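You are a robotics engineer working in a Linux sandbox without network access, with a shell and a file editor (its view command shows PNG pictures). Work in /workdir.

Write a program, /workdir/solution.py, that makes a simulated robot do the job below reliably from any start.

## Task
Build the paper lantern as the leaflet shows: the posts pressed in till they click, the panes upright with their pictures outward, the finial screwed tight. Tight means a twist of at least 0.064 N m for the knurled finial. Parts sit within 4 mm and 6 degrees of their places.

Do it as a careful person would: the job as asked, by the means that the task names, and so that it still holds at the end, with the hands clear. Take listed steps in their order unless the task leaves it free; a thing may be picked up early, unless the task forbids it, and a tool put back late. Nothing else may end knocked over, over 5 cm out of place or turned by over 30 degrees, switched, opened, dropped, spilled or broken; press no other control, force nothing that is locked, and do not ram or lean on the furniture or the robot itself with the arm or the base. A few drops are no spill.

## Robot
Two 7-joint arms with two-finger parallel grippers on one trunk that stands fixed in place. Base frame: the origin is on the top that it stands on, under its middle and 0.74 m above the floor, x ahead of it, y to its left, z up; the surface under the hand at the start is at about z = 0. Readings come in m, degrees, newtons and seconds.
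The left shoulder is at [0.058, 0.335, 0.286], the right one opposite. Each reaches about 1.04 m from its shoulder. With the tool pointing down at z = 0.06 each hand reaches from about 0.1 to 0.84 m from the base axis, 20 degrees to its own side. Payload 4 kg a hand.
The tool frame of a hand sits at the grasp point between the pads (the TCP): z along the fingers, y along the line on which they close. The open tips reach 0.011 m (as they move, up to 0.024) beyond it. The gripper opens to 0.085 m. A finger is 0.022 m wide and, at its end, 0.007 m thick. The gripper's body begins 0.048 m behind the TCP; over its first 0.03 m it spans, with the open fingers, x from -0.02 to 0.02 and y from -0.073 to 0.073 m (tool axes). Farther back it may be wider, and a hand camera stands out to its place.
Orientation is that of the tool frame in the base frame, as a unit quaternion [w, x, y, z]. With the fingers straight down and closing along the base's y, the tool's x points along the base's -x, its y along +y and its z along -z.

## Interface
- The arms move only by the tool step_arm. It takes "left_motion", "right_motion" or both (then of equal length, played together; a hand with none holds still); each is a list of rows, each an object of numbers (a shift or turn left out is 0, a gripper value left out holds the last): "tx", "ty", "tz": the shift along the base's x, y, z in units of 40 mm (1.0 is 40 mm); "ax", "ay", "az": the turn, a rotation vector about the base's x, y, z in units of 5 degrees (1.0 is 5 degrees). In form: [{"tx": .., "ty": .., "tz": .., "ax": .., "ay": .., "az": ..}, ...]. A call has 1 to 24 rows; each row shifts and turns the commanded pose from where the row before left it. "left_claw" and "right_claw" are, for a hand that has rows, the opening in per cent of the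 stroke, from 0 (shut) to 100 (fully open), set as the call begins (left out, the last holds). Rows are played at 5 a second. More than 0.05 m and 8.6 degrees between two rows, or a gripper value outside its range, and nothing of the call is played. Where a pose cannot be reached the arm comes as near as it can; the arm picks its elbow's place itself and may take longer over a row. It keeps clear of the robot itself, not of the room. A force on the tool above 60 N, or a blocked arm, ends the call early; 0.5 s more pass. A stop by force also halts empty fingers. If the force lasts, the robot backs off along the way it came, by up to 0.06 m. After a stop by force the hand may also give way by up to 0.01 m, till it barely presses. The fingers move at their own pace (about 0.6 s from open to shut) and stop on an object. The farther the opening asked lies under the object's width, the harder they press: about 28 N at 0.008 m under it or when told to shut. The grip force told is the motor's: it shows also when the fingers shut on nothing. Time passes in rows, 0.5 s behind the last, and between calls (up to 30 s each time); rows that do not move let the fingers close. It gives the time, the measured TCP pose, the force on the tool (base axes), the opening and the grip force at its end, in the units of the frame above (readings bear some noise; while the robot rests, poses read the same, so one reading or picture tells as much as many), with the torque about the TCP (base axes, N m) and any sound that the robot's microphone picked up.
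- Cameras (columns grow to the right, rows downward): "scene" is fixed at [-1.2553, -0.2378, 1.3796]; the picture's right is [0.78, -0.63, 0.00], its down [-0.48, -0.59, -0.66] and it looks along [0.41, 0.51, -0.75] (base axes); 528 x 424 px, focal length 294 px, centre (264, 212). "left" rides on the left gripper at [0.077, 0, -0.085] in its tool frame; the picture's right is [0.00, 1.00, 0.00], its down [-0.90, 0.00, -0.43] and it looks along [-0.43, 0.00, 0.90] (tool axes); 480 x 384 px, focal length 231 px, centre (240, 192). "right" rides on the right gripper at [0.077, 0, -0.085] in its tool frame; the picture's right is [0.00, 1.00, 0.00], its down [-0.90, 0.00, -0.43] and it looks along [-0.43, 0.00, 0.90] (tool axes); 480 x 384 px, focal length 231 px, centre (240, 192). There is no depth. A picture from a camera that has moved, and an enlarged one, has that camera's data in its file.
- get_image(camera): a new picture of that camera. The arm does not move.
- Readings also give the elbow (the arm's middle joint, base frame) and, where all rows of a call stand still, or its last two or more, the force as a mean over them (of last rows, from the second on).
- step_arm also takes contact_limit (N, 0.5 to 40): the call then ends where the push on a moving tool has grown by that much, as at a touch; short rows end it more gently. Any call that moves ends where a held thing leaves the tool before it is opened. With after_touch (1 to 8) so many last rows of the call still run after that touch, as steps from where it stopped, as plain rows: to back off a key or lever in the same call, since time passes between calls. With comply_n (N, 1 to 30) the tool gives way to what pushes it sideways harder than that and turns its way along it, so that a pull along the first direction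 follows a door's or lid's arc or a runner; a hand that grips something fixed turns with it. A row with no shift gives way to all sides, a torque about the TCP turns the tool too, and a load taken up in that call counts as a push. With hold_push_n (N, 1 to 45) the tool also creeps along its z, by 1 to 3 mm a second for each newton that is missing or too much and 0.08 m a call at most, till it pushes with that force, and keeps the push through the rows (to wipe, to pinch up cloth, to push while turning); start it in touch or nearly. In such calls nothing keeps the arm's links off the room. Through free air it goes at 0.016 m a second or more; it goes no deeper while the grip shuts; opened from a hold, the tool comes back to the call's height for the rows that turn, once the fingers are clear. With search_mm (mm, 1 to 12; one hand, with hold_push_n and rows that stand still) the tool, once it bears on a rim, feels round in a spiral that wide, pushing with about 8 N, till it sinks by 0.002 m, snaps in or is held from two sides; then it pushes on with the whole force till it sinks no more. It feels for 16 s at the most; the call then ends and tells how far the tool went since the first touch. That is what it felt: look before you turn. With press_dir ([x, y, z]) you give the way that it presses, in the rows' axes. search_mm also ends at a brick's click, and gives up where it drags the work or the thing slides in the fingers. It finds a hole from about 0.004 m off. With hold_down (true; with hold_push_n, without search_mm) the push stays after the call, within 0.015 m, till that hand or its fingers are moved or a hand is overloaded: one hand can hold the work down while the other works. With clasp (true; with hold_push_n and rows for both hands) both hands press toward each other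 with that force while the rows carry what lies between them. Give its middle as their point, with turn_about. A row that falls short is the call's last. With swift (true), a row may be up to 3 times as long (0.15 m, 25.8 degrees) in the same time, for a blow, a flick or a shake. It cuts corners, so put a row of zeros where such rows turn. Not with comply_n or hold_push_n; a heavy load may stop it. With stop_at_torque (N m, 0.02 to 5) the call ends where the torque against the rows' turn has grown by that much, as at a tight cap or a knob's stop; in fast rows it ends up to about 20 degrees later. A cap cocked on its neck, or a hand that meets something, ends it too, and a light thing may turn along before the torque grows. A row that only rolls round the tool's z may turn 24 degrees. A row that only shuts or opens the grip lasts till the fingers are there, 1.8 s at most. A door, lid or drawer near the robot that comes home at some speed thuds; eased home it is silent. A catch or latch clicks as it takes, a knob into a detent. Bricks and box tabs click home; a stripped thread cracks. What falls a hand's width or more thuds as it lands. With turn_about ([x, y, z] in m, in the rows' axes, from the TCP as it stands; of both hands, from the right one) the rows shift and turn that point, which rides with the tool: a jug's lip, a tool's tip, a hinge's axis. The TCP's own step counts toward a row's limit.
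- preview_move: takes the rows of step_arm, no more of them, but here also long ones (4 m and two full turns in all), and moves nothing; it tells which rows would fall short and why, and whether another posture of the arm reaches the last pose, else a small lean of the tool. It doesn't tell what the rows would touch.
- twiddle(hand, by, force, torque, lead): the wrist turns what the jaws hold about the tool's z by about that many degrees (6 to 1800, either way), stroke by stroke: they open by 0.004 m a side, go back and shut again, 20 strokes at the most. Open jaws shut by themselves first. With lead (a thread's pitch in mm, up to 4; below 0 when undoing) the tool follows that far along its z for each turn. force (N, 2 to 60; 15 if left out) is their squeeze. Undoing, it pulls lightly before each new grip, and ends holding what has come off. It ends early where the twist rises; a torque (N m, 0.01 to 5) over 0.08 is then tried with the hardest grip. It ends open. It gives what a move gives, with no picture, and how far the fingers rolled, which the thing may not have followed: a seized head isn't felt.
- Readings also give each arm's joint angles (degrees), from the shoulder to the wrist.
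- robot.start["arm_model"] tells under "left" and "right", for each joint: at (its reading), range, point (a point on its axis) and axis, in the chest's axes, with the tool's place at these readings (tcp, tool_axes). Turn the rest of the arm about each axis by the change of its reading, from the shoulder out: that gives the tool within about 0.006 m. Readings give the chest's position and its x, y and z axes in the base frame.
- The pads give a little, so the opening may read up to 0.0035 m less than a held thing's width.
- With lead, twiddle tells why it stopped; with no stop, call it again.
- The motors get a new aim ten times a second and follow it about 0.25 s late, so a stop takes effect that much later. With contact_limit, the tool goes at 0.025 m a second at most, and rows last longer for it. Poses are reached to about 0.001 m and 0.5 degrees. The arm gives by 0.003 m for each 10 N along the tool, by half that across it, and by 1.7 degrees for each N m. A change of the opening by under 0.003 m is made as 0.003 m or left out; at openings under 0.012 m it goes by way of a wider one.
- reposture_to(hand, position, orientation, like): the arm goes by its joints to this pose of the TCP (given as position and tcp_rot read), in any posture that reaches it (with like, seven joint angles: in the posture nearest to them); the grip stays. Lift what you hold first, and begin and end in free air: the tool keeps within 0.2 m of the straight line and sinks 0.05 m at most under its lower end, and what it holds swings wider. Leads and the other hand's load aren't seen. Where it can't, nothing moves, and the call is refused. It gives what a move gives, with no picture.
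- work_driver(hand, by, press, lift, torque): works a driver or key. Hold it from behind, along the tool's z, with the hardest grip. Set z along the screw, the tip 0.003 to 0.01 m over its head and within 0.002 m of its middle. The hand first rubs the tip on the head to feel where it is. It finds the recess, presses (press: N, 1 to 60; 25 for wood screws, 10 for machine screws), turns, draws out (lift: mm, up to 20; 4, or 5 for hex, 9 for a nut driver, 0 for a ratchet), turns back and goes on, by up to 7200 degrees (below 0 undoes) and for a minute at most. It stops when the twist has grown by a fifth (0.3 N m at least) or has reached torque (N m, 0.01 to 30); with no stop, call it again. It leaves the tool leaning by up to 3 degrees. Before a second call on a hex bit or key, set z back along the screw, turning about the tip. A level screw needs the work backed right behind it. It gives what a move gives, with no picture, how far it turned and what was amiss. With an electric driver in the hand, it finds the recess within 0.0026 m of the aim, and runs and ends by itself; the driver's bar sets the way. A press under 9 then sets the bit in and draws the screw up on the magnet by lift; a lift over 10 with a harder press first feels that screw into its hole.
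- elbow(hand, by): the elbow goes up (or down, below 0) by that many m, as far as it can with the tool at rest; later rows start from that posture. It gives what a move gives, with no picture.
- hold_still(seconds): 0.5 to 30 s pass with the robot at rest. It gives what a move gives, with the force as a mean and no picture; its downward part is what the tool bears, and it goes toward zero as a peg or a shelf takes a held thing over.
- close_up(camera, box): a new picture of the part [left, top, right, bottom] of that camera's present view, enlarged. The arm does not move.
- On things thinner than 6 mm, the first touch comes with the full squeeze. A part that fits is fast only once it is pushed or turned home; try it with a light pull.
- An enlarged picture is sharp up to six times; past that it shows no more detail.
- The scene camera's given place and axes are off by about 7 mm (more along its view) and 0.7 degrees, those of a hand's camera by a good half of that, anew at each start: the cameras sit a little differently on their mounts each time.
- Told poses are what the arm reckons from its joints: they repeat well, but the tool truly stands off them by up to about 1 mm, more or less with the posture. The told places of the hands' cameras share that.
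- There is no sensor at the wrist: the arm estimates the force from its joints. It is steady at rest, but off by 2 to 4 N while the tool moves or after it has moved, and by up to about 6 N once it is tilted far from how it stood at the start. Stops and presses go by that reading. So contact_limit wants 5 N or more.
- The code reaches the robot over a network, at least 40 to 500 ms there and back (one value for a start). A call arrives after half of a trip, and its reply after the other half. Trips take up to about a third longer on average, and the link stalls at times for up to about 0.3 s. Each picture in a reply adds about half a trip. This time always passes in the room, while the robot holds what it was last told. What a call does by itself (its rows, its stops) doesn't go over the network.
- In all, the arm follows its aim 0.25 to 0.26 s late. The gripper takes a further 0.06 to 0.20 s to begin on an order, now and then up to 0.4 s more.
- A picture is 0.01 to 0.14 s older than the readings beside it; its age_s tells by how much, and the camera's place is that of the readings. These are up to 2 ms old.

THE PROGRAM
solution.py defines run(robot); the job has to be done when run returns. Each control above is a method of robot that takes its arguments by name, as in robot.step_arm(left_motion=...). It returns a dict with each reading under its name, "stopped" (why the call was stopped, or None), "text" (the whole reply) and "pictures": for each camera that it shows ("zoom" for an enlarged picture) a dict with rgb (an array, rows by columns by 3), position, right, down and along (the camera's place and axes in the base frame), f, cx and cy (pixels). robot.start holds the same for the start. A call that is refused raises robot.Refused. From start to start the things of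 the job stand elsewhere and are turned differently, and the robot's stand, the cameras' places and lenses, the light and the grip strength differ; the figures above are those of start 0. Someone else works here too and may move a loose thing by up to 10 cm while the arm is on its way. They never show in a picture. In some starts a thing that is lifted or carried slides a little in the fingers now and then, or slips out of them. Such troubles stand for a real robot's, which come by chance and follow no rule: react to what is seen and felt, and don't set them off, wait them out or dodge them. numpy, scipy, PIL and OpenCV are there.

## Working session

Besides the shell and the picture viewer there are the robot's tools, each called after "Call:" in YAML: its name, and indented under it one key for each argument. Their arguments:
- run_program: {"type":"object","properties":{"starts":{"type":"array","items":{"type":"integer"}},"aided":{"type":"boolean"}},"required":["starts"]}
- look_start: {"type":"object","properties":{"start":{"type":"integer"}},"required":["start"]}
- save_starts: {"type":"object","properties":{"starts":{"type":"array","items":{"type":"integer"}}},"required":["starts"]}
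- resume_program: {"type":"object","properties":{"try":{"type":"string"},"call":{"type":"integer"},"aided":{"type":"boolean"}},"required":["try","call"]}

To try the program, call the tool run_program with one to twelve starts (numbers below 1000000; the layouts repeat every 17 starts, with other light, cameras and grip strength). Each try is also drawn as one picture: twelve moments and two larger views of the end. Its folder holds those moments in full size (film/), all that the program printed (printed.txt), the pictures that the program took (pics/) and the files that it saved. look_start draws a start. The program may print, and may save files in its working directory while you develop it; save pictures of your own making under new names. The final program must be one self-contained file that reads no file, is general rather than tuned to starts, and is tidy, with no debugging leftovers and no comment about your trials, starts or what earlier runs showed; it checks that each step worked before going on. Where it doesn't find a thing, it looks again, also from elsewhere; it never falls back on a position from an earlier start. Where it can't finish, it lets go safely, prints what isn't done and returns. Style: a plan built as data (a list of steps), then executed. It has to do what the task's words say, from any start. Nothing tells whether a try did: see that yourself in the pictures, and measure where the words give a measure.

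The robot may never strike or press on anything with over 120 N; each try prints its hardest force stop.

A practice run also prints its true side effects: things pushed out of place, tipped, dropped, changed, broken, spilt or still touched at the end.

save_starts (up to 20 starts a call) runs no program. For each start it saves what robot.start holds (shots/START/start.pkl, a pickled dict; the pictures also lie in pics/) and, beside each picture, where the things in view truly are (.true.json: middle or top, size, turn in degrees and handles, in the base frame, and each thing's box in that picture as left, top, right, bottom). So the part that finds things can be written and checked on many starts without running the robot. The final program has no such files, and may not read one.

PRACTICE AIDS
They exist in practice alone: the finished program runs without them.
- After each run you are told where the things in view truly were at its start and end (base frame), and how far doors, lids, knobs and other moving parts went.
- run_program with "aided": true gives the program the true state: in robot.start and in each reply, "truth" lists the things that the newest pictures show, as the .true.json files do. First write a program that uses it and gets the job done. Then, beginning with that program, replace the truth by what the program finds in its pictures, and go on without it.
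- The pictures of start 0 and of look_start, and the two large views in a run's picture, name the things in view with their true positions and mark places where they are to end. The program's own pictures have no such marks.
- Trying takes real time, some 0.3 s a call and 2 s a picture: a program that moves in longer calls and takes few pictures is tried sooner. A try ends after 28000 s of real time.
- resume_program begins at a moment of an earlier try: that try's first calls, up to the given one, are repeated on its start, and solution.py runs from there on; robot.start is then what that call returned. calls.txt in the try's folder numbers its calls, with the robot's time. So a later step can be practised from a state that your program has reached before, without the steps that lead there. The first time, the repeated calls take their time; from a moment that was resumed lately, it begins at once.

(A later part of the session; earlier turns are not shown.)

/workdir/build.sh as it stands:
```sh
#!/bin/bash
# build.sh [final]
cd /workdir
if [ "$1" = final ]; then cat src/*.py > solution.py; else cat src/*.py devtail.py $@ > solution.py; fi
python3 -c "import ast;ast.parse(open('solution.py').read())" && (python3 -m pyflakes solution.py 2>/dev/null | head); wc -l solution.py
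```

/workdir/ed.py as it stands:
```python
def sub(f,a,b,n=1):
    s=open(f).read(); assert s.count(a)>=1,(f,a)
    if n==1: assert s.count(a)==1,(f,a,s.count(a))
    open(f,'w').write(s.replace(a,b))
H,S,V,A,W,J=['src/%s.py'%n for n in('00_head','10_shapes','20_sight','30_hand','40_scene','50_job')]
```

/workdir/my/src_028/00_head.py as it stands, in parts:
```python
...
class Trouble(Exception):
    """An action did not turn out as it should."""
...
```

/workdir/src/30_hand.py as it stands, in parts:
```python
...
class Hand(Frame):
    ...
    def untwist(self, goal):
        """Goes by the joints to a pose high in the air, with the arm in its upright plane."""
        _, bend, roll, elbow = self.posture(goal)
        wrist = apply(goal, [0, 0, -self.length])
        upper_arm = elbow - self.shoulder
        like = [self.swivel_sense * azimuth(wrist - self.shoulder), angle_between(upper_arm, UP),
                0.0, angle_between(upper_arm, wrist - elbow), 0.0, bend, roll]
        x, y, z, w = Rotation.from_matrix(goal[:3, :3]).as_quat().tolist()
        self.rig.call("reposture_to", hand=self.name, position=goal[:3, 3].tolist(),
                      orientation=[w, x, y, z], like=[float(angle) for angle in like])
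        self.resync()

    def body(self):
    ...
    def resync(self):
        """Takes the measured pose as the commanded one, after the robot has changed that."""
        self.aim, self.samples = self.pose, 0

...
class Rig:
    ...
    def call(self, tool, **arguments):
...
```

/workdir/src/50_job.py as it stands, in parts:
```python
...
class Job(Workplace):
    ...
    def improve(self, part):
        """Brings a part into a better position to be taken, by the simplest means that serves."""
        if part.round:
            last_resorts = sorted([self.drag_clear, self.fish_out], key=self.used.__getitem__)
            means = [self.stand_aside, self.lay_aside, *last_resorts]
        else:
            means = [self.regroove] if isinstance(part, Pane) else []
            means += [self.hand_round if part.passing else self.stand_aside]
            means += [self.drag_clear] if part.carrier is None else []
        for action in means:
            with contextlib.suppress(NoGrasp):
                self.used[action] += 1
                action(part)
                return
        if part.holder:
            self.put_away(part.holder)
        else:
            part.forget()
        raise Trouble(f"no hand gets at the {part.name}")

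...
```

```bash
cd /workdir; grep "^      #1\(19\|2[0-9]\|3[0-4]\) " runs/030_start229/log.txt | cut -c1-150; python3 - <<'E'
from ed import *
sub(A,'''        self.rig.call("reposture_to", hand=self.name, position=goal[:3, 3].tolist(),
                      orientation=[w, x, y, z], like=[float(angle) for angle in like])
        self.resync()
''','''        for _ in range(6):
            with contextlib.suppress(Trouble):
                self.rig.call("reposture_to", hand=self.name, position=goal[:3, 3].tolist(),
                              orientation=[w, x, y, z], like=[float(angle) for angle in like])
                self.resync()
                return
        raise Trouble(f"the {self.name} arm finds no way to unwind")
''')
sub(J,"sorted([self.drag_clear, self.fish_out], key","sorted([self.fish_out, self.drag_clear], key")
E
./build.sh; awk 'length>100' src/*.py; cp -r src my/src_031
```

```text
      #119 t201.4 step l n4 {'left_claw': 51.8} P[348.9, -69.4, 76.0] F[-1.3, -2.9, 0.6] w44.4/0 J26,40,-11,126,-112,28,-122 
      #120 t203.6 step l n8  P[349.0, -69.4, 76.0] F[-1.4, -2.9, 0.6] w44.4/0 J26,40,-11,126,-112,28,-122 
      #122 t205.7 step l n7  P[348.7, -70.1, 155.4] F[-0.7, -1.3, 0.9] w44.4/0 J22,28,-16,123,-84,25,-154 
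      #124 t210.1 step l n17  P[369.6, 572.1, 419.7] F[-3.2, -0.8, -2.9] w44.4/0 J-42,10,-7,74,3,94,-54 
      #126 t213.3 step r n11 {'right_claw': 100.0} P[367.8, -173.1, 293.0] F[1.2, 0.6, 0.6] w85.1/0 J35,6,9,102,-1,71,-106 
      #129 t217.0 step r n13 {'right_claw': 100.0} P[439.2, -46.9, 293.6] F[0.1, 0.9, 0.5] w85.1/0 J33,24,-5,79,2,78,-19 
      #132 t220.7 step r n6 {'right_claw': 100.0} P[374.8, -76.8, 110.6] F[0.4, 0.1, 0.7] w85.1/0 J32,35,-6,99,0,57,-18 
2771 solution.py
```

Call:
run_program:
  starts: [233,234,235,236,237,238,239,240,241,242,243,244]
  aided: true

```text
start 233: the program ran to its end; ended at 1018 s after 507 calls; force stops 0; side effects: none; picture: runs/031_start233/film.png
truly, at the start (base frame, m): battery tea light middle [0.175, 0.151, 0.019], turned 156.0 degrees; star pane middle [0.326, 0.373, 0.058], turned -94.0 degrees; tree pane middle [0.244, 0.262, 0.058], turned -94.0 degrees; moon pane middle [0.251, 0.378, 0.058], turned -94.0 degrees; house pane middle [0.324, 0.256, 0.058], turned -94.0 degrees; lantern roof middle [0.402, -0.109, 0.029], turned -88.0 degrees; grooved post middle [0.123, -0.08, 0.069], turned -62.0 degrees; grooved post middle [0.176, -0.052, 0.069], turned -62.0 degrees; grooved post middle [0.151, -0.133, 0.069], turned -62.0 degrees; grooved post middle [0.204, -0.105, 0.069], turned -62.0 degrees; knurled finial middle [0.459, 0.114, 0.012], turned -163.0 degrees; folded pink t-shirt middle [0.539, 0.435, 0.031], turned 91.0 degrees; folded pink t-shirt middle [0.54, 0.443, 0.01], turned 89.0 degrees; pane rack middle [0.285, 0.317, 0.011], turned -94.0 degrees; leaflet middle [0.604, 0.08, 0.133], turned -90.0 degrees; lantern base middle [0.3, 0.1, 0.013], turned -90.0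 degrees
truly, at the end (base frame, m): battery tea light middle [0.3, 0.1, 0.039], turned 65.0 degrees; star pane middle [0.255, 0.099, 0.078], turned -90.0 degrees; tree pane middle [0.299, 0.056, 0.078], turned 0.0 degrees; moon pane middle [0.301, 0.145, 0.078], turned 180.0 degrees; house pane middle [0.345, 0.101, 0.078], turned 90.0 degrees; lantern roof middle [0.3, 0.1, 0.153], turned -89.0 degrees; grooved post middle [0.255, 0.055, 0.073], turned -90.0 degrees; grooved post middle [0.345, 0.145, 0.073], turned -90.0 degrees; grooved post middle [0.345, 0.055, 0.073], turned -90.0 degrees; grooved post middle [0.255, 0.145, 0.073], turned -90.0 degrees; knurled finial middle [0.3, 0.1, 0.188], turned -82.0 degrees; teal pen cap middle [0.501, -0.574, 0.036], turned 90.0 degrees; leaflet middle [0.296, -0.785, 0.133], turned 90.0 degrees; folded pink t-shirt middle [0.539, 0.435, 0.031], turned 91.0 degrees; peg board middle [0.53, -0.6, 0.012], turned 90.0 degrees; brass ring middle [0.56, -0.574, 0.016], turned 90.0 degrees
The lantern is built.

start 234: the program ran to its end; ended at 648 s after 381 calls; force stops 0; side effects: none; picture: runs/031_start234/film.png
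truly, at the start (base frame, m): battery tea light middle [0.37, 0.046, 0.019], turned -123.0 degrees; star pane middle [0.259, 0.411, 0.058], turned -107.0 degrees; moon pane middle [0.187, 0.432, 0.058], turned -107.0 degrees; house pane middle [0.231, 0.298, 0.058], turned -107.0 degrees; lantern roof middle [0.334, -0.174, 0.029], turned -88.0 degrees; grooved post middle [0.157, -0.019, 0.069], turned -118.0 degrees; grooved post middle [0.21, -0.047, 0.069], turned -118.0 degrees; knurled finial middle [0.379, 0.119, 0.012], turned -10.0 degrees; folded pink t-shirt middle [0.489, 0.435, 0.031], turned 91.0 degrees; folded pink t-shirt middle [0.49, 0.443, 0.01], turned 89.0 degrees; leaflet middle [0.554, 0.08, 0.133], turned -90.0 degrees; lantern base middle [0.25, 0.1, 0.013], turned -90.0 degrees; post rack middle [0.169, -0.06, 0.011], turned -118.0 degrees; pane rack middle [0.206, 0.366, 0.011], turned -107.0 degrees; pink t-shirt middle [0.479, 0.783, 0.03], its own corners (two of the hem, then the upper outer ends) [[0.514, 0.772, 0.002], [0.504, 0.714, 0.002], [0.523, 0.751, 0.023], [0.444, 0.783, 0.002]], the middle of its top edge [0.446, 0.72, 0.002], 21% lying open
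truly, at the end (base frame, m): battery tea light middle [0.251, 0.1, 0.039], turned -123.0 degrees; star pane middle [0.259, 0.411, 0.058], turned -106.0 degrees; tree pane middle [0.232, 0.533, 0.012], turned -56.0 degrees; moon pane middle [0.251, 0.145, 0.078], turned -180.0 degrees; house pane middle [0.295, 0.101, 0.078], turned 90.0 degrees; lantern roof middle [0.334, -0.174, 0.029], turned -88.0 degrees; grooved post middle [0.295, 0.055, 0.073], turned -90.0 degrees; grooved post middle [0.295, 0.145, 0.073], turned -90.0 degrees; grooved post middle [0.205, 0.145, 0.073], turned -89.0 degrees; grooved post middle [0.205, 0.055, 0.073], turned -89.0 degrees; knurled finial middle [0.35, 0.271, 0.016], turned -48.0 degrees; teal pen cap middle [0.451, -0.574, 0.036], turned 90.0 degrees; leaflet middle [0.246, -0.785, 0.133], turned 90.0 degrees; folded pink t-shirt middle [0.489, 0.435, 0.031], turned 91.0 degrees; brass ring middle [0.51, -0.574, 0.016], turned 90.0 degrees; peg board middle [0.48, -0.6, 0.012], turned 90.0 degrees
sliding in the tree pane: the tree pane sticks in the grooves
sliding in the tree pane: there is no free way for the left hand
sliding in the tree pane: there is no free way for the left hand
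sliding in the tree pane: there is no free way for the left hand
sliding in the tree pane: there is no free way for the left hand
sliding in the tree pane: there is no free way for the left hand
sliding in the tree pane: there is no free way for the left hand
sliding in the tree pane: there is no free way for the left hand
sliding in the tree pane: there is no free way for the left hand
sliding in the tree pane: there is no free way for the left hand
Not done: sliding in the tree pane; sliding in the star pane; putting on the roof; putting on the finial; screwing the finial tight; standing clear

start 235: the program ran to its end; ended at 986 s after 464 calls; force stops 0; side effects: none; picture: runs/031_start235/film.png
truly, at the start (base frame, m): battery tea light middle [0.186, -0.1, 0.019], turned -40.0 degrees; star pane middle [0.317, 0.275, 0.058], turned -125.0 degrees; tree pane middle [0.19, 0.222, 0.058], turned -125.0 degrees; house pane middle [0.256, 0.177, 0.058], turned -125.0 degrees; lantern roof middle [0.42, -0.187, 0.029], turned -89.0 degrees; grooved post middle [0.258, -0.25, 0.069], turned -95.0 degrees; grooved post middle [0.317, -0.256, 0.069], turned -95.0 degrees; grooved post middle [0.252, -0.31, 0.069], turned -95.0 degrees; grooved post middle [0.312, -0.316, 0.069], turned -95.0 degrees; leaflet middle [0.604, -0.02, 0.133], turned -90.0 degrees; lantern base middle [0.3, 0.0, 0.013], turned -90.0 degrees; post rack middle [0.285, -0.283, 0.011], turned -95.0 degrees; folded pink t-shirt middle [0.539, 0.335, 0.031], turned 91.0 degrees; pane rack middle [0.253, 0.249, 0.011], turned -125.0 degrees; folded pink t-shirt middle [0.54, 0.344, 0.01], turned 89.0 degrees
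truly, at the end (base frame, m): battery tea light middle [0.3, -0.001, 0.039], turned -39.0 degrees; star pane middle [0.255, -0.001, 0.078], turned -90.0 degrees; tree pane middle [0.3, -0.044, 0.078], turned 0.0 degrees; moon pane middle [0.301, 0.045, 0.078], turned 180.0 degrees; house pane middle [0.345, 0.0, 0.078], turned 90.0 degrees; lantern roof middle [0.301, -0.001, 0.153], turned -89.0 degrees; grooved post middle [0.255, -0.045, 0.073], turned -90.0 degrees; grooved post middle [0.255, 0.045, 0.073], turned -90.0 degrees; grooved post middle [0.345, -0.045, 0.073], turned -90.0 degrees; grooved post middle [0.345, 0.045, 0.073], turned -90.0 degrees; knurled finial middle [0.301, -0.001, 0.188], turned 93.0 degrees; teal pen cap middle [0.501, -0.674, 0.036], turned 90.0 degrees; pink t-shirt middle [0.528, 0.684, 0.03], its own corners (two of the hem, then the upper outer ends) [[0.563, 0.672, 0.002], [0.554, 0.614, 0.002], [0.573, 0.651, 0.023], [0.494, 0.683, 0.002]], the middle of its top edge [0.496, 0.62, 0.002], 21% lying open
The lantern is built.

start 236: the program ran to its end; ended at 1262 s after 549 calls; force stops 0; side effects: none; picture: runs/031_start236/film.png
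truly, at the start (base frame, m): battery tea light middle [0.39, -0.076, 0.019], turned 7.0 degrees; star pane middle [0.244, 0.033, 0.058], turned -122.0 degrees; tree pane middle [0.119, -0.025, 0.058], turned -122.0 degrees; moon pane middle [0.181, 0.073, 0.058], turned -122.0 degrees; house pane middle [0.187, -0.068, 0.058], turned -122.0 degrees; lantern roof middle [0.43, -0.446, 0.029], turned -89.0 degrees; grooved post middle [0.258, -0.369, 0.069], turned -110.0 degrees; grooved post middle [0.314, -0.39, 0.069], turned -110.0 degrees; grooved post middle [0.237, -0.425, 0.069], turned -110.0 degrees; grooved post middle [0.293, -0.446, 0.069], turned -110.0 degrees; knurled finial middle [0.283, -0.597, 0.012], turned -95.0 degrees; leaflet middle [0.604, -0.22, 0.133], turned -90.0 degrees; folded pink t-shirt middle [0.539, 0.135, 0.031], turned 91.0 degrees; folded pink t-shirt middle [0.54, 0.143, 0.01], turned 89.0 degrees; lantern base middle [0.3, -0.2, 0.013], turned -90.0 degrees; teal pen cap middle [0.501, -0.874, 0.036], turned 90.0 degrees
truly, at the end (base frame, m): battery tea light middle [0.301, -0.2, 0.039], turned 8.0 degrees; star pane middle [0.256, -0.201, 0.078], turned -90.0 degrees; tree pane middle [0.301, -0.245, 0.078], turned 0.0 degrees; moon pane middle [0.3, -0.155, 0.078], turned -180.0 degrees; house pane middle [0.345, -0.199, 0.078], turned 89.0 degrees; lantern roof middle [0.3, -0.2, 0.153], turned -90.0 degrees; grooved post middle [0.255, -0.155, 0.073], turned -90.0 degrees; grooved post middle [0.345, -0.245, 0.073], turned -90.0 degrees; grooved post middle [0.345, -0.155, 0.073], turned -90.0 degrees; grooved post middle [0.255, -0.245, 0.073], turned 90.0 degrees; knurled finial middle [0.3, -0.2, 0.188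], turned -176.0 degrees; pink t-shirt middle [0.529, 0.483, 0.03], its own corners (two of the hem, then the upper outer ends) [[0.564, 0.472, 0.002], [0.554, 0.414, 0.002], [0.573, 0.451, 0.023], [0.494, 0.483, 0.002]], the middle of its top edge [0.496, 0.42, 0.002], 21% lying open; teal pen cap middle [0.501, -0.874, 0.036], turned 90.0 degrees
pressing in post 1: the post has left the fingers
pressing in post 4: the post has left the fingers
The lantern is built.

start 237: the program ran to its end; ended at 1088 s after 524 calls; force stops 0; side effects: none; picture: runs/031_start237/film.png
truly, at the start (base frame, m): battery tea light middle [0.46, 0.009, 0.019], turned 78.0 degrees; star pane middle [0.261, 0.261, 0.058], turned -87.0 degrees; tree pane middle [0.194, 0.141, 0.058], turned -87.0 degrees; moon pane middle [0.187, 0.257, 0.058], turned -87.0 degrees; house pane middle [0.274, 0.146, 0.058], turned -87.0 degrees; lantern roof middle [0.385, -0.231, 0.029], turned -109.0 degrees; grooved post middle [0.158, -0.34, 0.069], turned -58.0 degrees; grooved post middle [0.209, -0.308, 0.069], turned -58.0 degrees; grooved post middle [0.19, -0.39, 0.069], turned -58.0 degrees; grooved post middle [0.241, -0.358, 0.069], turned -58.0 degrees; leaflet middle [0.604, -0.07, 0.133], turned -90.0 degrees; folded pink t-shirt middle [0.539, 0.285, 0.031], turned 91.0 degrees; folded pink t-shirt middle [0.54, 0.294, 0.01], turned 89.0 degrees; teal pen cap middle [0.501, -0.724, 0.036], turned 90.0 degrees; post rack middle [0.2, -0.349, 0.011], turned -58.0 degrees; brass ring middle [0.56, -0.724, 0.016], turned 90.0 degrees
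truly, at the end (base frame, m): battery tea light middle [0.3, -0.05, 0.039], turned 138.0 degrees; star pane middle [0.255, -0.049, 0.078], turned -90.0 degrees; tree pane middle [0.299, -0.094, 0.078], turned 0.0 degrees; moon pane middle [0.3, -0.004, 0.078], turned 180.0 degrees; house pane middle [0.345, -0.051, 0.078], turned 90.0 degrees; lantern roof middle [0.3, -0.05, 0.153], turned -89.0 degrees; grooved post middle [0.255, -0.095, 0.073], turned -90.0 degrees; grooved post middle [0.345, -0.095, 0.073], turned -90.0 degrees; grooved post middle [0.255, -0.005, 0.073], turned 1.0 degrees; grooved post middle [0.345, -0.005, 0.073], turned -90.0 degrees; knurled finial middle [0.3, -0.05, 0.188], turned -66.0 degrees; pink t-shirt middle [0.529, 0.634, 0.03], its own corners (two of the hem, then the upper outer ends) [[0.563, 0.622, 0.002], [0.554, 0.564, 0.002], [0.573, 0.601, 0.023], [0.494, 0.633, 0.002]], the middle of its top edge [0.496, 0.57, 0.002], 21% lying open; teal pen cap middle [0.501, -0.724, 0.036], turned 90.0 degrees
putting on the roof: the roof has left the fingers
putting on the finial: the finial has left the fingers
The lantern is built.

start 238: the program ran to its end; ended at 1001 s after 475 calls; force stops 0; side effects: none; picture: runs/031_start238/film.png
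truly, at the start (base frame, m): battery tea light middle [0.337, 0.007, 0.019], turned 74.0 degrees; star pane middle [0.427, 0.345, 0.058], turned -157.0 degrees; tree pane middle [0.291, 0.368, 0.058], turned -157.0 degrees; moon pane middle [0.398, 0.413, 0.058], turned -157.0 degrees; house pane middle [0.323, 0.294, 0.058], turned -157.0 degrees; lantern roof middle [0.211, -0.069, 0.029], turned -117.0 degrees; grooved post middle [0.075, 0.158, 0.069], turned -120.0 degrees; grooved post middle [0.127, 0.128, 0.069], turned -120.0 degrees; grooved post middle [0.045, 0.106, 0.069], turned -120.0 degrees; grooved post middle [0.097, 0.076, 0.069], turned -120.0 degrees; knurled finial middle [0.209, -0.229, 0.012], turned 171.0 degrees; leaflet middle [0.483, -0.088, 0.133], turned -135.0 degrees; lantern base middle [0.283, 0.141, 0.013], turned -135.0 degrees; pane rack middle [0.359, 0.356, 0.011], turned -157.0 degrees; post rack middle [0.086, 0.117, 0.011], turned -120.0 degrees; folded pink t-shirt middle [0.689, 0.209, 0.031], turned 46.0 degrees
truly, at the end (base frame, m): battery tea light middle [0.283, 0.142, 0.039], turned 29.0 degrees; star pane middle [0.251, 0.172, 0.078], turned -135.0 degrees; tree pane middle [0.251, 0.109, 0.078], turned -45.0 degrees; moon pane middle [0.315, 0.173, 0.078], turned 135.0 degrees; house pane middle [0.315, 0.109, 0.078], turned 44.0 degrees; lantern roof middle [0.283, 0.141, 0.153], turned -135.0 degrees; grooved post middle [0.283, 0.205, 0.073], turned -135.0 degrees; grooved post middle [0.219, 0.141, 0.073], turned -135.0 degrees; grooved post middle [0.283, 0.078, 0.073], turned -135.0 degrees; grooved post middle [0.347, 0.141, 0.073], turned -135.0 degrees; knurled finial middle [0.283, 0.141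, 0.188], turned 33.0 degrees
The lantern is built.

start 239: the program ran to its end; ended at 1173 s after 509 calls; force stops 0; side effects: none; picture: runs/031_start239/film.png
truly, at the start (base frame, m): star pane middle [0.268, 0.406, 0.058], turned -90.0 degrees; tree pane middle [0.194, 0.29, 0.058], turned -90.0 degrees; moon pane middle [0.194, 0.406, 0.058], turned -90.0 degrees; house pane middle [0.274, 0.29, 0.058], turned -90.0 degrees; lantern roof middle [0.378, -0.084, 0.029], turned -174.0 degrees; grooved post middle [0.211, -0.047, 0.069], turned -126.0 degrees; grooved post middle [0.259, -0.082, 0.069], turned -126.0 degrees; grooved post middle [0.176, -0.096, 0.069], turned -126.0 degrees; grooved post middle [0.224, -0.131, 0.069], turned -126.0 degrees; knurled finial middle [0.437, 0.181, 0.012], turned 46.0 degrees; folded pink t-shirt middle [0.539, 0.435, 0.031], turned 91.0 degrees; leaflet middle [0.604, 0.08, 0.133], turned -90.0 degrees; folded pink t-shirt middle [0.54, 0.443, 0.01], turned 89.0 degrees; post rack middle [0.218, -0.089, 0.011], turned -126.0 degrees; lantern base middle [0.3, 0.1, 0.013], turned -90.0 degrees; pane rack middle [0.231, 0.348, 0.011], turned -90.0 degrees
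truly, at the end (base frame, m): battery tea light middle [0.301, 0.1, 0.039], turned 175.0 degrees; star pane middle [0.256, 0.101, 0.078], turned -90.0 degrees; tree pane middle [0.3, 0.056, 0.078], turned 0.0 degrees; moon pane middle [0.301, 0.145, 0.078], turned -180.0 degrees; house pane middle [0.345, 0.1, 0.078], turned 90.0 degrees; lantern roof middle [0.3, 0.1, 0.153], turned -179.0 degrees; grooved post middle [0.345, 0.145, 0.073], turned -90.0 degrees; grooved post middle [0.345, 0.055, 0.073], turned -90.0 degrees; grooved post middle [0.255, 0.055, 0.073], turned -90.0 degrees; grooved post middle [0.255, 0.145, 0.073], turned -90.0 degrees; knurled finial middle [0.3, 0.1, 0.188], turned -103.0 degrees; teal pen cap middle [0.501, -0.574, 0.036], turned 90.0 degrees; leaflet middle [0.296, -0.785, 0.133], turned 90.0 degrees; peg board middle [0.53, -0.6, 0.012], turned 90.0 degrees; folded pink t-shirt middle [0.539, 0.435, 0.031], turned 91.0 degrees; brass ring middle [0.56, -0.574, 0.016], turned 90.0 degrees
pressing in post 4: the right hand did not arrive: out of reach
The lantern is built.

start 240: the program ran to its end; ended at 1058 s after 479 calls; force stops 0; side effects: none; picture: runs/031_start240/film.png
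truly, at the start (base frame, m): battery tea light middle [0.421, -0.313, 0.019], turned 31.0 degrees; star pane middle [0.301, 0.34, 0.058], turned -75.0 degrees; tree pane middle [0.26, 0.208, 0.058], turned -75.0 degrees; moon pane middle [0.23, 0.32, 0.058], turned -75.0 degrees; house pane middle [0.337, 0.229, 0.058], turned -75.0 degrees; lantern roof middle [0.405, -0.2, 0.029], turned -90.0 degrees; grooved post middle [0.196, -0.26, 0.069], turned -67.0 degrees; grooved post middle [0.251, -0.236, 0.069], turned -67.0 degrees; grooved post middle [0.22, -0.315, 0.069], turned -67.0 degrees; grooved post middle [0.275, -0.291, 0.069], turned -67.0 degrees; knurled finial middle [0.43, 0.017, 0.012], turned 55.0 degrees; post rack middle [0.236, -0.275, 0.011], turned -67.0 degrees; lantern base middle [0.3, 0.0, 0.013], turned -90.0 degrees; leaflet middle [0.604, -0.02, 0.133], turned -90.0 degrees; pane rack middle [0.281, 0.274, 0.011], turned -75.0 degrees; teal pen cap middle [0.501, -0.674, 0.036], turned 90.0 degrees
truly, at the end (base frame, m): battery tea light middle [0.301, 0.001, 0.039], turned 30.0 degrees; star pane middle [0.255, 0.0, 0.078], turned -91.0 degrees; tree pane middle [0.299, -0.044, 0.078], turned -1.0 degrees; moon pane middle [0.3, 0.046, 0.078], turned 179.0 degrees; house pane middle [0.345, 0.001, 0.078], turned 89.0 degrees; lantern roof middle [0.3, 0.0, 0.153], turned -90.0 degrees; grooved post middle [0.345, 0.045, 0.073], turned -91.0 degrees; grooved post middle [0.254, -0.044, 0.073], turned -89.0 degrees; grooved post middle [0.344, -0.045, 0.073], turned -91.0 degrees; grooved post middle [0.255, 0.046, 0.073], turned -91.0 degrees; knurled finial middle [0.3, 0.0, 0.188], turned -78.0 degrees; teal pen cap middle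 [0.501, -0.674, 0.036], turned 90.0 degrees; pink t-shirt middle [0.528, 0.684, 0.03], its own corners (two of the hem, then the upper outer ends) [[0.563, 0.672, 0.002], [0.554, 0.614, 0.002], [0.573, 0.651, 0.023], [0.494, 0.683, 0.002]], the middle of its top edge [0.496, 0.62, 0.002], 21% lying open
The lantern is built.

start 241: the program ran to its end; ended at 1041 s after 494 calls; force stops 0; side effects: none; picture: runs/031_start241/film.png
truly, at the start (base frame, m): battery tea light middle [0.123, 0.056, 0.019], turned -147.0 degrees; star pane middle [0.365, 0.336, 0.058], turned -94.0 degrees; tree pane middle [0.284, 0.225, 0.058], turned -94.0 degrees; moon pane middle [0.291, 0.341, 0.058], turned -94.0 degrees; house pane middle [0.364, 0.22, 0.058], turned -94.0 degrees; lantern roof middle [0.366, -0.213, 0.029], turned -105.0 degrees; grooved post middle [0.177, -0.227, 0.069], turned -103.0 degrees; grooved post middle [0.235, -0.241, 0.069], turned -103.0 degrees; grooved post middle [0.163, -0.286, 0.069], turned -103.0 degrees; grooved post middle [0.222, -0.299, 0.069], turned -103.0 degrees; knurled finial middle [0.407, -0.074, 0.012], turned -117.0 degrees; pane rack middle [0.324, 0.28, 0.011], turned -94.0 degrees; folded pink t-shirt middle [0.539, 0.335, 0.031], turned 91.0 degrees; leaflet middle [0.604, -0.02, 0.133], turned -90.0 degrees; folded pink t-shirt middle [0.54, 0.344, 0.01], turned 89.0 degrees; lantern base middle [0.3, 0.0, 0.013], turned -90.0 degrees
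truly, at the end (base frame, m): battery tea light middle [0.3, 0.0, 0.039], turned 123.0 degrees; star pane middle [0.255, -0.001, 0.078], turned -90.0 degrees; tree pane middle [0.3, -0.045, 0.078], turned 0.0 degrees; moon pane middle [0.301, 0.045, 0.078], turned -180.0 degrees; house pane middle [0.345, 0.0, 0.078], turned 90.0 degrees; lantern roof middle [0.3, 0.001, 0.153], turned -90.0 degrees; grooved post middle [0.255, 0.045, 0.073], turned -90.0 degrees; grooved post middle [0.255, -0.045, 0.073], turned -90.0 degrees; grooved post middle [0.345, 0.045, 0.073], turned -180.0 degrees; grooved post middle [0.345, -0.045, 0.073], turned -91.0 degrees; knurled finial middle [0.3, 0.001, 0.188], turned 124.0 degrees; teal pen cap middle [0.501, -0.674, 0.036], turned 90.0 degrees; pink t-shirt middle [0.528, 0.684, 0.03], its own corners (two of the hem, then the upper outer ends) [[0.563, 0.672, 0.002], [0.554, 0.614, 0.002], [0.573, 0.651, 0.023], [0.494, 0.683, 0.002]], the middle of its top edge [0.496, 0.62, 0.002], 21% lying open
The lantern is built.

start 242: the program ran to its end; ended at 968 s after 493 calls; force stops 0; side effects: none; picture: runs/031_start242/film.png
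truly, at the start (base frame, m): battery tea light middle [0.424, -0.031, 0.019], turned 100.0 degrees; star pane middle [0.246, 0.296, 0.058], turned -85.0 degrees; tree pane middle [0.182, 0.174, 0.058], turned -85.0 degrees; moon pane middle [0.172, 0.289, 0.058], turned -85.0 degrees; house pane middle [0.262, 0.181, 0.058], turned -85.0 degrees; lantern roof middle [0.414, -0.256, 0.029], turned -87.0 degrees; grooved post middle [0.239, -0.281, 0.069], turned -83.0 degrees; grooved post middle [0.299, -0.274, 0.069], turned -83.0 degrees; grooved post middle [0.246, -0.34, 0.069], turned -83.0 degrees; grooved post middle [0.306, -0.333, 0.069], turned -83.0 degrees; lantern base middle [0.3, 0.0, 0.013], turned -90.0 degrees; leaflet middle [0.604, -0.02, 0.133], turned -90.0 degrees; post rack middle [0.272, -0.307, 0.011], turned -83.0 degrees; pane rack middle [0.214, 0.235, 0.011], turned -85.0 degrees; folded pink t-shirt middle [0.539, 0.335, 0.031], turned 91.0 degrees
truly, at the end (base frame, m): battery tea light middle [0.301, 0.0, 0.039], turned 101.0 degrees; star pane middle [0.255, 0.001, 0.078], turned -90.0 degrees; tree pane middle [0.3, -0.044, 0.078], turned 0.0 degrees; moon pane middle [0.299, 0.046, 0.078], turned -180.0 degrees; house pane middle [0.345, -0.001, 0.078], turned 90.0 degrees; lantern roof middle [0.3, 0.0, 0.153], turned -89.0 degrees; grooved post middle [0.345, 0.045, 0.073], turned -90.0 degrees; grooved post middle [0.255, 0.045, 0.073], turned -90.0 degrees; grooved post middle [0.255, -0.045, 0.073], turned -90.0 degrees; grooved post middle [0.345, -0.045, 0.073], turned -89.0 degrees; knurled finial middle [0.3, 0.0, 0.188], turned 82.0 degrees; teal pen cap middle [0.501, -0.674, 0.036], turned 90.0 degrees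; pink t-shirt middle [0.528, 0.684, 0.03], its own corners (two of the hem, then the upper outer ends) [[0.563, 0.672, 0.002], [0.554, 0.614, 0.002], [0.573, 0.651, 0.023], [0.494, 0.683, 0.002]], the middle of its top edge [0.496, 0.62, 0.002], 21% lying open
standing the finial up: the left hand did not arrive: out of reach
The lantern is built.

start 243: the program ran to its end; ended at 1037 s after 577 calls; force stops 0; side effects: none; picture: runs/031_start243/film.png
truly, at the start (base frame, m): battery tea light middle [0.253, -0.354, 0.019], turned -79.0 degrees; star pane middle [0.281, 0.302, 0.058], turned -101.0 degrees; tree pane middle [0.186, 0.202, 0.058], turned -101.0 degrees; moon pane middle [0.208, 0.316, 0.058], turned -101.0 degrees; house pane middle [0.264, 0.187, 0.058], turned -101.0 degrees; lantern roof middle [0.417, -0.19, 0.029], turned 179.0 degrees; grooved post middle [0.25, -0.196, 0.069], turned -122.0 degrees; grooved post middle [0.301, -0.228, 0.069], turned -122.0 degrees; grooved post middle [0.219, -0.247, 0.069], turned -122.0 degrees; grooved post middle [0.269, -0.279, 0.069], turned -122.0 degrees; lantern base middle [0.3, 0.0, 0.013], turned -90.0 degrees; leaflet middle [0.593, -0.025, 0.133], turned -90.0 degrees; post rack middle [0.26, -0.237, 0.011], turned -122.0 degrees; pane rack middle [0.233, 0.252, 0.011], turned -101.0 degrees; teal pen cap middle [0.501, -0.674, 0.036], turned 90.0 degrees; folded pink t-shirt middle [0.539, 0.335, 0.031], turned 91.0 degrees
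truly, at the end (base frame, m): battery tea light middle [0.301, 0.0, 0.039], turned -137.0 degrees; star pane middle [0.256, 0.0, 0.078], turned -90.0 degrees; tree pane middle [0.299, -0.044, 0.078], turned 0.0 degrees; moon pane middle [0.3, 0.046, 0.078], turned -180.0 degrees; house pane middle [0.345, 0.001, 0.078], turned 90.0 degrees; lantern roof middle [0.3, 0.0, 0.153], turned -179.0 degrees; grooved post middle [0.255, -0.045, 0.073], turned -90.0 degrees; grooved post middle [0.255, 0.045, 0.073], turned -90.0 degrees; grooved post middle [0.345, 0.045, 0.073], turned -90.0 degrees; grooved post middle [0.345, -0.045, 0.073], turned -90.0 degrees; teal pen cap middle [0.501, -0.674, 0.036], turned 90.0 degrees; pink t-shirt middle [0.528, 0.684, 0.03], its own corners (two of the hem, then the upper outer ends) [[0.563, 0.672, 0.002], [0.554, 0.614, 0.002], [0.573, 0.651, 0.023], [0.494, 0.683, 0.002]], the middle of its top edge [0.496, 0.62, 0.002], 21% lying open
pressing in post 2: the post has left the fingers
setting in the tea light: the tea light has left the fingers
sliding in the house pane: the house pane has left the fingers
The lantern is built.

start 244: the program ran to its end; ended at 1077 s after 471 calls; force stops 0; side effects: none; picture: runs/031_start244/film.png
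truly, at the start (base frame, m): battery tea light middle [0.181, -0.292, 0.019], turned 179.0 degrees; star pane middle [0.288, 0.358, 0.058], turned -98.0 degrees; tree pane middle [0.198, 0.253, 0.058], turned -98.0 degrees; moon pane middle [0.214, 0.368, 0.058], turned -98.0 degrees; house pane middle [0.277, 0.242, 0.058], turned -98.0 degrees; lantern roof middle [0.35, -0.175, 0.029], turned -80.0 degrees; grooved post middle [0.059, -0.129, 0.069], turned -73.0 degrees; grooved post middle [0.116, -0.111, 0.069], turned -73.0 degrees; grooved post middle [0.077, -0.186, 0.069], turned -73.0 degrees; knurled finial middle [0.366, 0.077, 0.012], turned -53.0 degrees; leaflet middle [0.554, 0.03, 0.133], turned -90.0 degrees; lantern base middle [0.25, 0.05, 0.013], turned -90.0 degrees; folded pink t-shirt middle [0.489, 0.385, 0.031], turned 91.0 degrees; pane rack middle [0.243, 0.306, 0.011], turned -98.0 degrees; folded pink t-shirt middle [0.49, 0.393, 0.01], turned 89.0 degrees
truly, at the end (base frame, m): battery tea light middle [0.251, 0.05, 0.039], turned 179.0 degrees; star pane middle [0.205, 0.049, 0.078], turned -90.0 degrees; tree pane middle [0.251, 0.005, 0.078], turned 0.0 degrees; moon pane middle [0.251, 0.094, 0.078], turned 180.0 degrees; house pane middle [0.295, 0.05, 0.078], turned 90.0 degrees; lantern roof middle [0.25, 0.05, 0.153], turned -89.0 degrees; grooved post middle [0.295, 0.095, 0.073], turned -90.0 degrees; grooved post middle [0.205, 0.005, 0.073], turned -90.0 degrees; grooved post middle [0.295, 0.005, 0.073], turned -90.0 degrees; grooved post middle [0.205, 0.095, 0.073], turned -90.0 degrees; knurled finial middle [0.25, 0.05, 0.188], turned 97.0 degrees; teal pen cap middle [0.451, -0.624, 0.036], turned 90.0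 degrees; brass ring middle [0.51, -0.624, 0.016], turned 90.0 degrees; peg board middle [0.48, -0.65, 0.012], turned 90.0 degrees; pink t-shirt middle [0.479, 0.733, 0.03], its own corners (two of the hem, then the upper outer ends) [[0.514, 0.722, 0.002], [0.504, 0.664, 0.002], [0.523, 0.701, 0.023], [0.444, 0.733, 0.002]], the middle of its top edge [0.446, 0.67, 0.002], 21% lying open; folded pink t-shirt middle [0.489, 0.385, 0.031], turned 91.0 degrees
The lantern is built.
```

```bash
cd /workdir; python3 chk.py 031
```

```text
031_start233 L12 ['t1018'] OK []
031_start234 L13 ['t648'] ['star pane e316 y-106.0 t4', 'tree pane e483 y-56.0 t82', 'lantern roof e312 y-88.0 t0', 'knurled finial e262 y-48.0 t0'] ['the tree pane sticks in the grooves', 'there is no free way for the left hand', 'there is no free way for the left hand', 'there is no free way for the left hand', 'there is no free way for the left hand', 'there is no free way for the left hand']
031_start235 L14 ['t986'] OK []
031_start236 L15 ['t1262'] OK ['the post has left the fingers', 'the post has left the fingers']
031_start237 L16 ['t1088'] OK ['the roof has left the fingers', 'the finial has left the fingers']
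031_start238 L0 ['t1001'] OK []
031_start239 L1 ['t1173'] OK ['the right hand did not arrive: out of reach']
031_start240 L2 ['t1058'] OK []
031_start241 L3 ['t1040'] OK []
031_start242 L4 ['t968'] OK ['the left hand did not arrive: out of reach']
031_start243 L5 ['t1037'] OK ['the post has left the fingers', 'the tea light has left the fingers', 'the house pane has left the fingers']
031_start244 L6 ['t1076'] OK []
```

```bash
cd /workdir; ls; ls runs 2>/dev/null | tail -20; wc -l src/*.py
```

```text
build.sh
chain.sh
chk.py
cstat.py
dat.py
devtail.py
dv.py
ed.py
lc.sh
lg.sh
lib0.py
log.txt
mm.py
mont.py
my
o_cal.py
o_chain.py
o_col.py
o_exp.py
o_f2.py
o_feas.py
o_fig.py
o_fin.py
o_fin2.py
o_flip.py
o_gr.py
o_jump.py
o_lay.py
o_lost.py
o_map.py
o_mc.py
o_meas.py
o_over.py
o_shape.py
o_shape2.py
o_side.py
o_slips.py
o_sur.py
o_tea.py
o_top.py
o_tpl.py
off.py
pics
runs
shots
solution.py
src
start0
t_survey.py
tab.py
tile.py
tr.py
029_start227
029_start228
030_start225
030_start228
030_start229
030_start230
030_start231
030_start232
031_start233
031_start234
031_start235
031_start236
031_start237
031_start238
031_start239
031_start240
031_start241
031_start242
031_start243
031_start244
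   151 src/00_head.py
   334 src/10_shapes.py
   529 src/20_sight.py
   302 src/30_hand.py
   513 src/40_scene.py
   827 src/50_job.py
  2656 total
```

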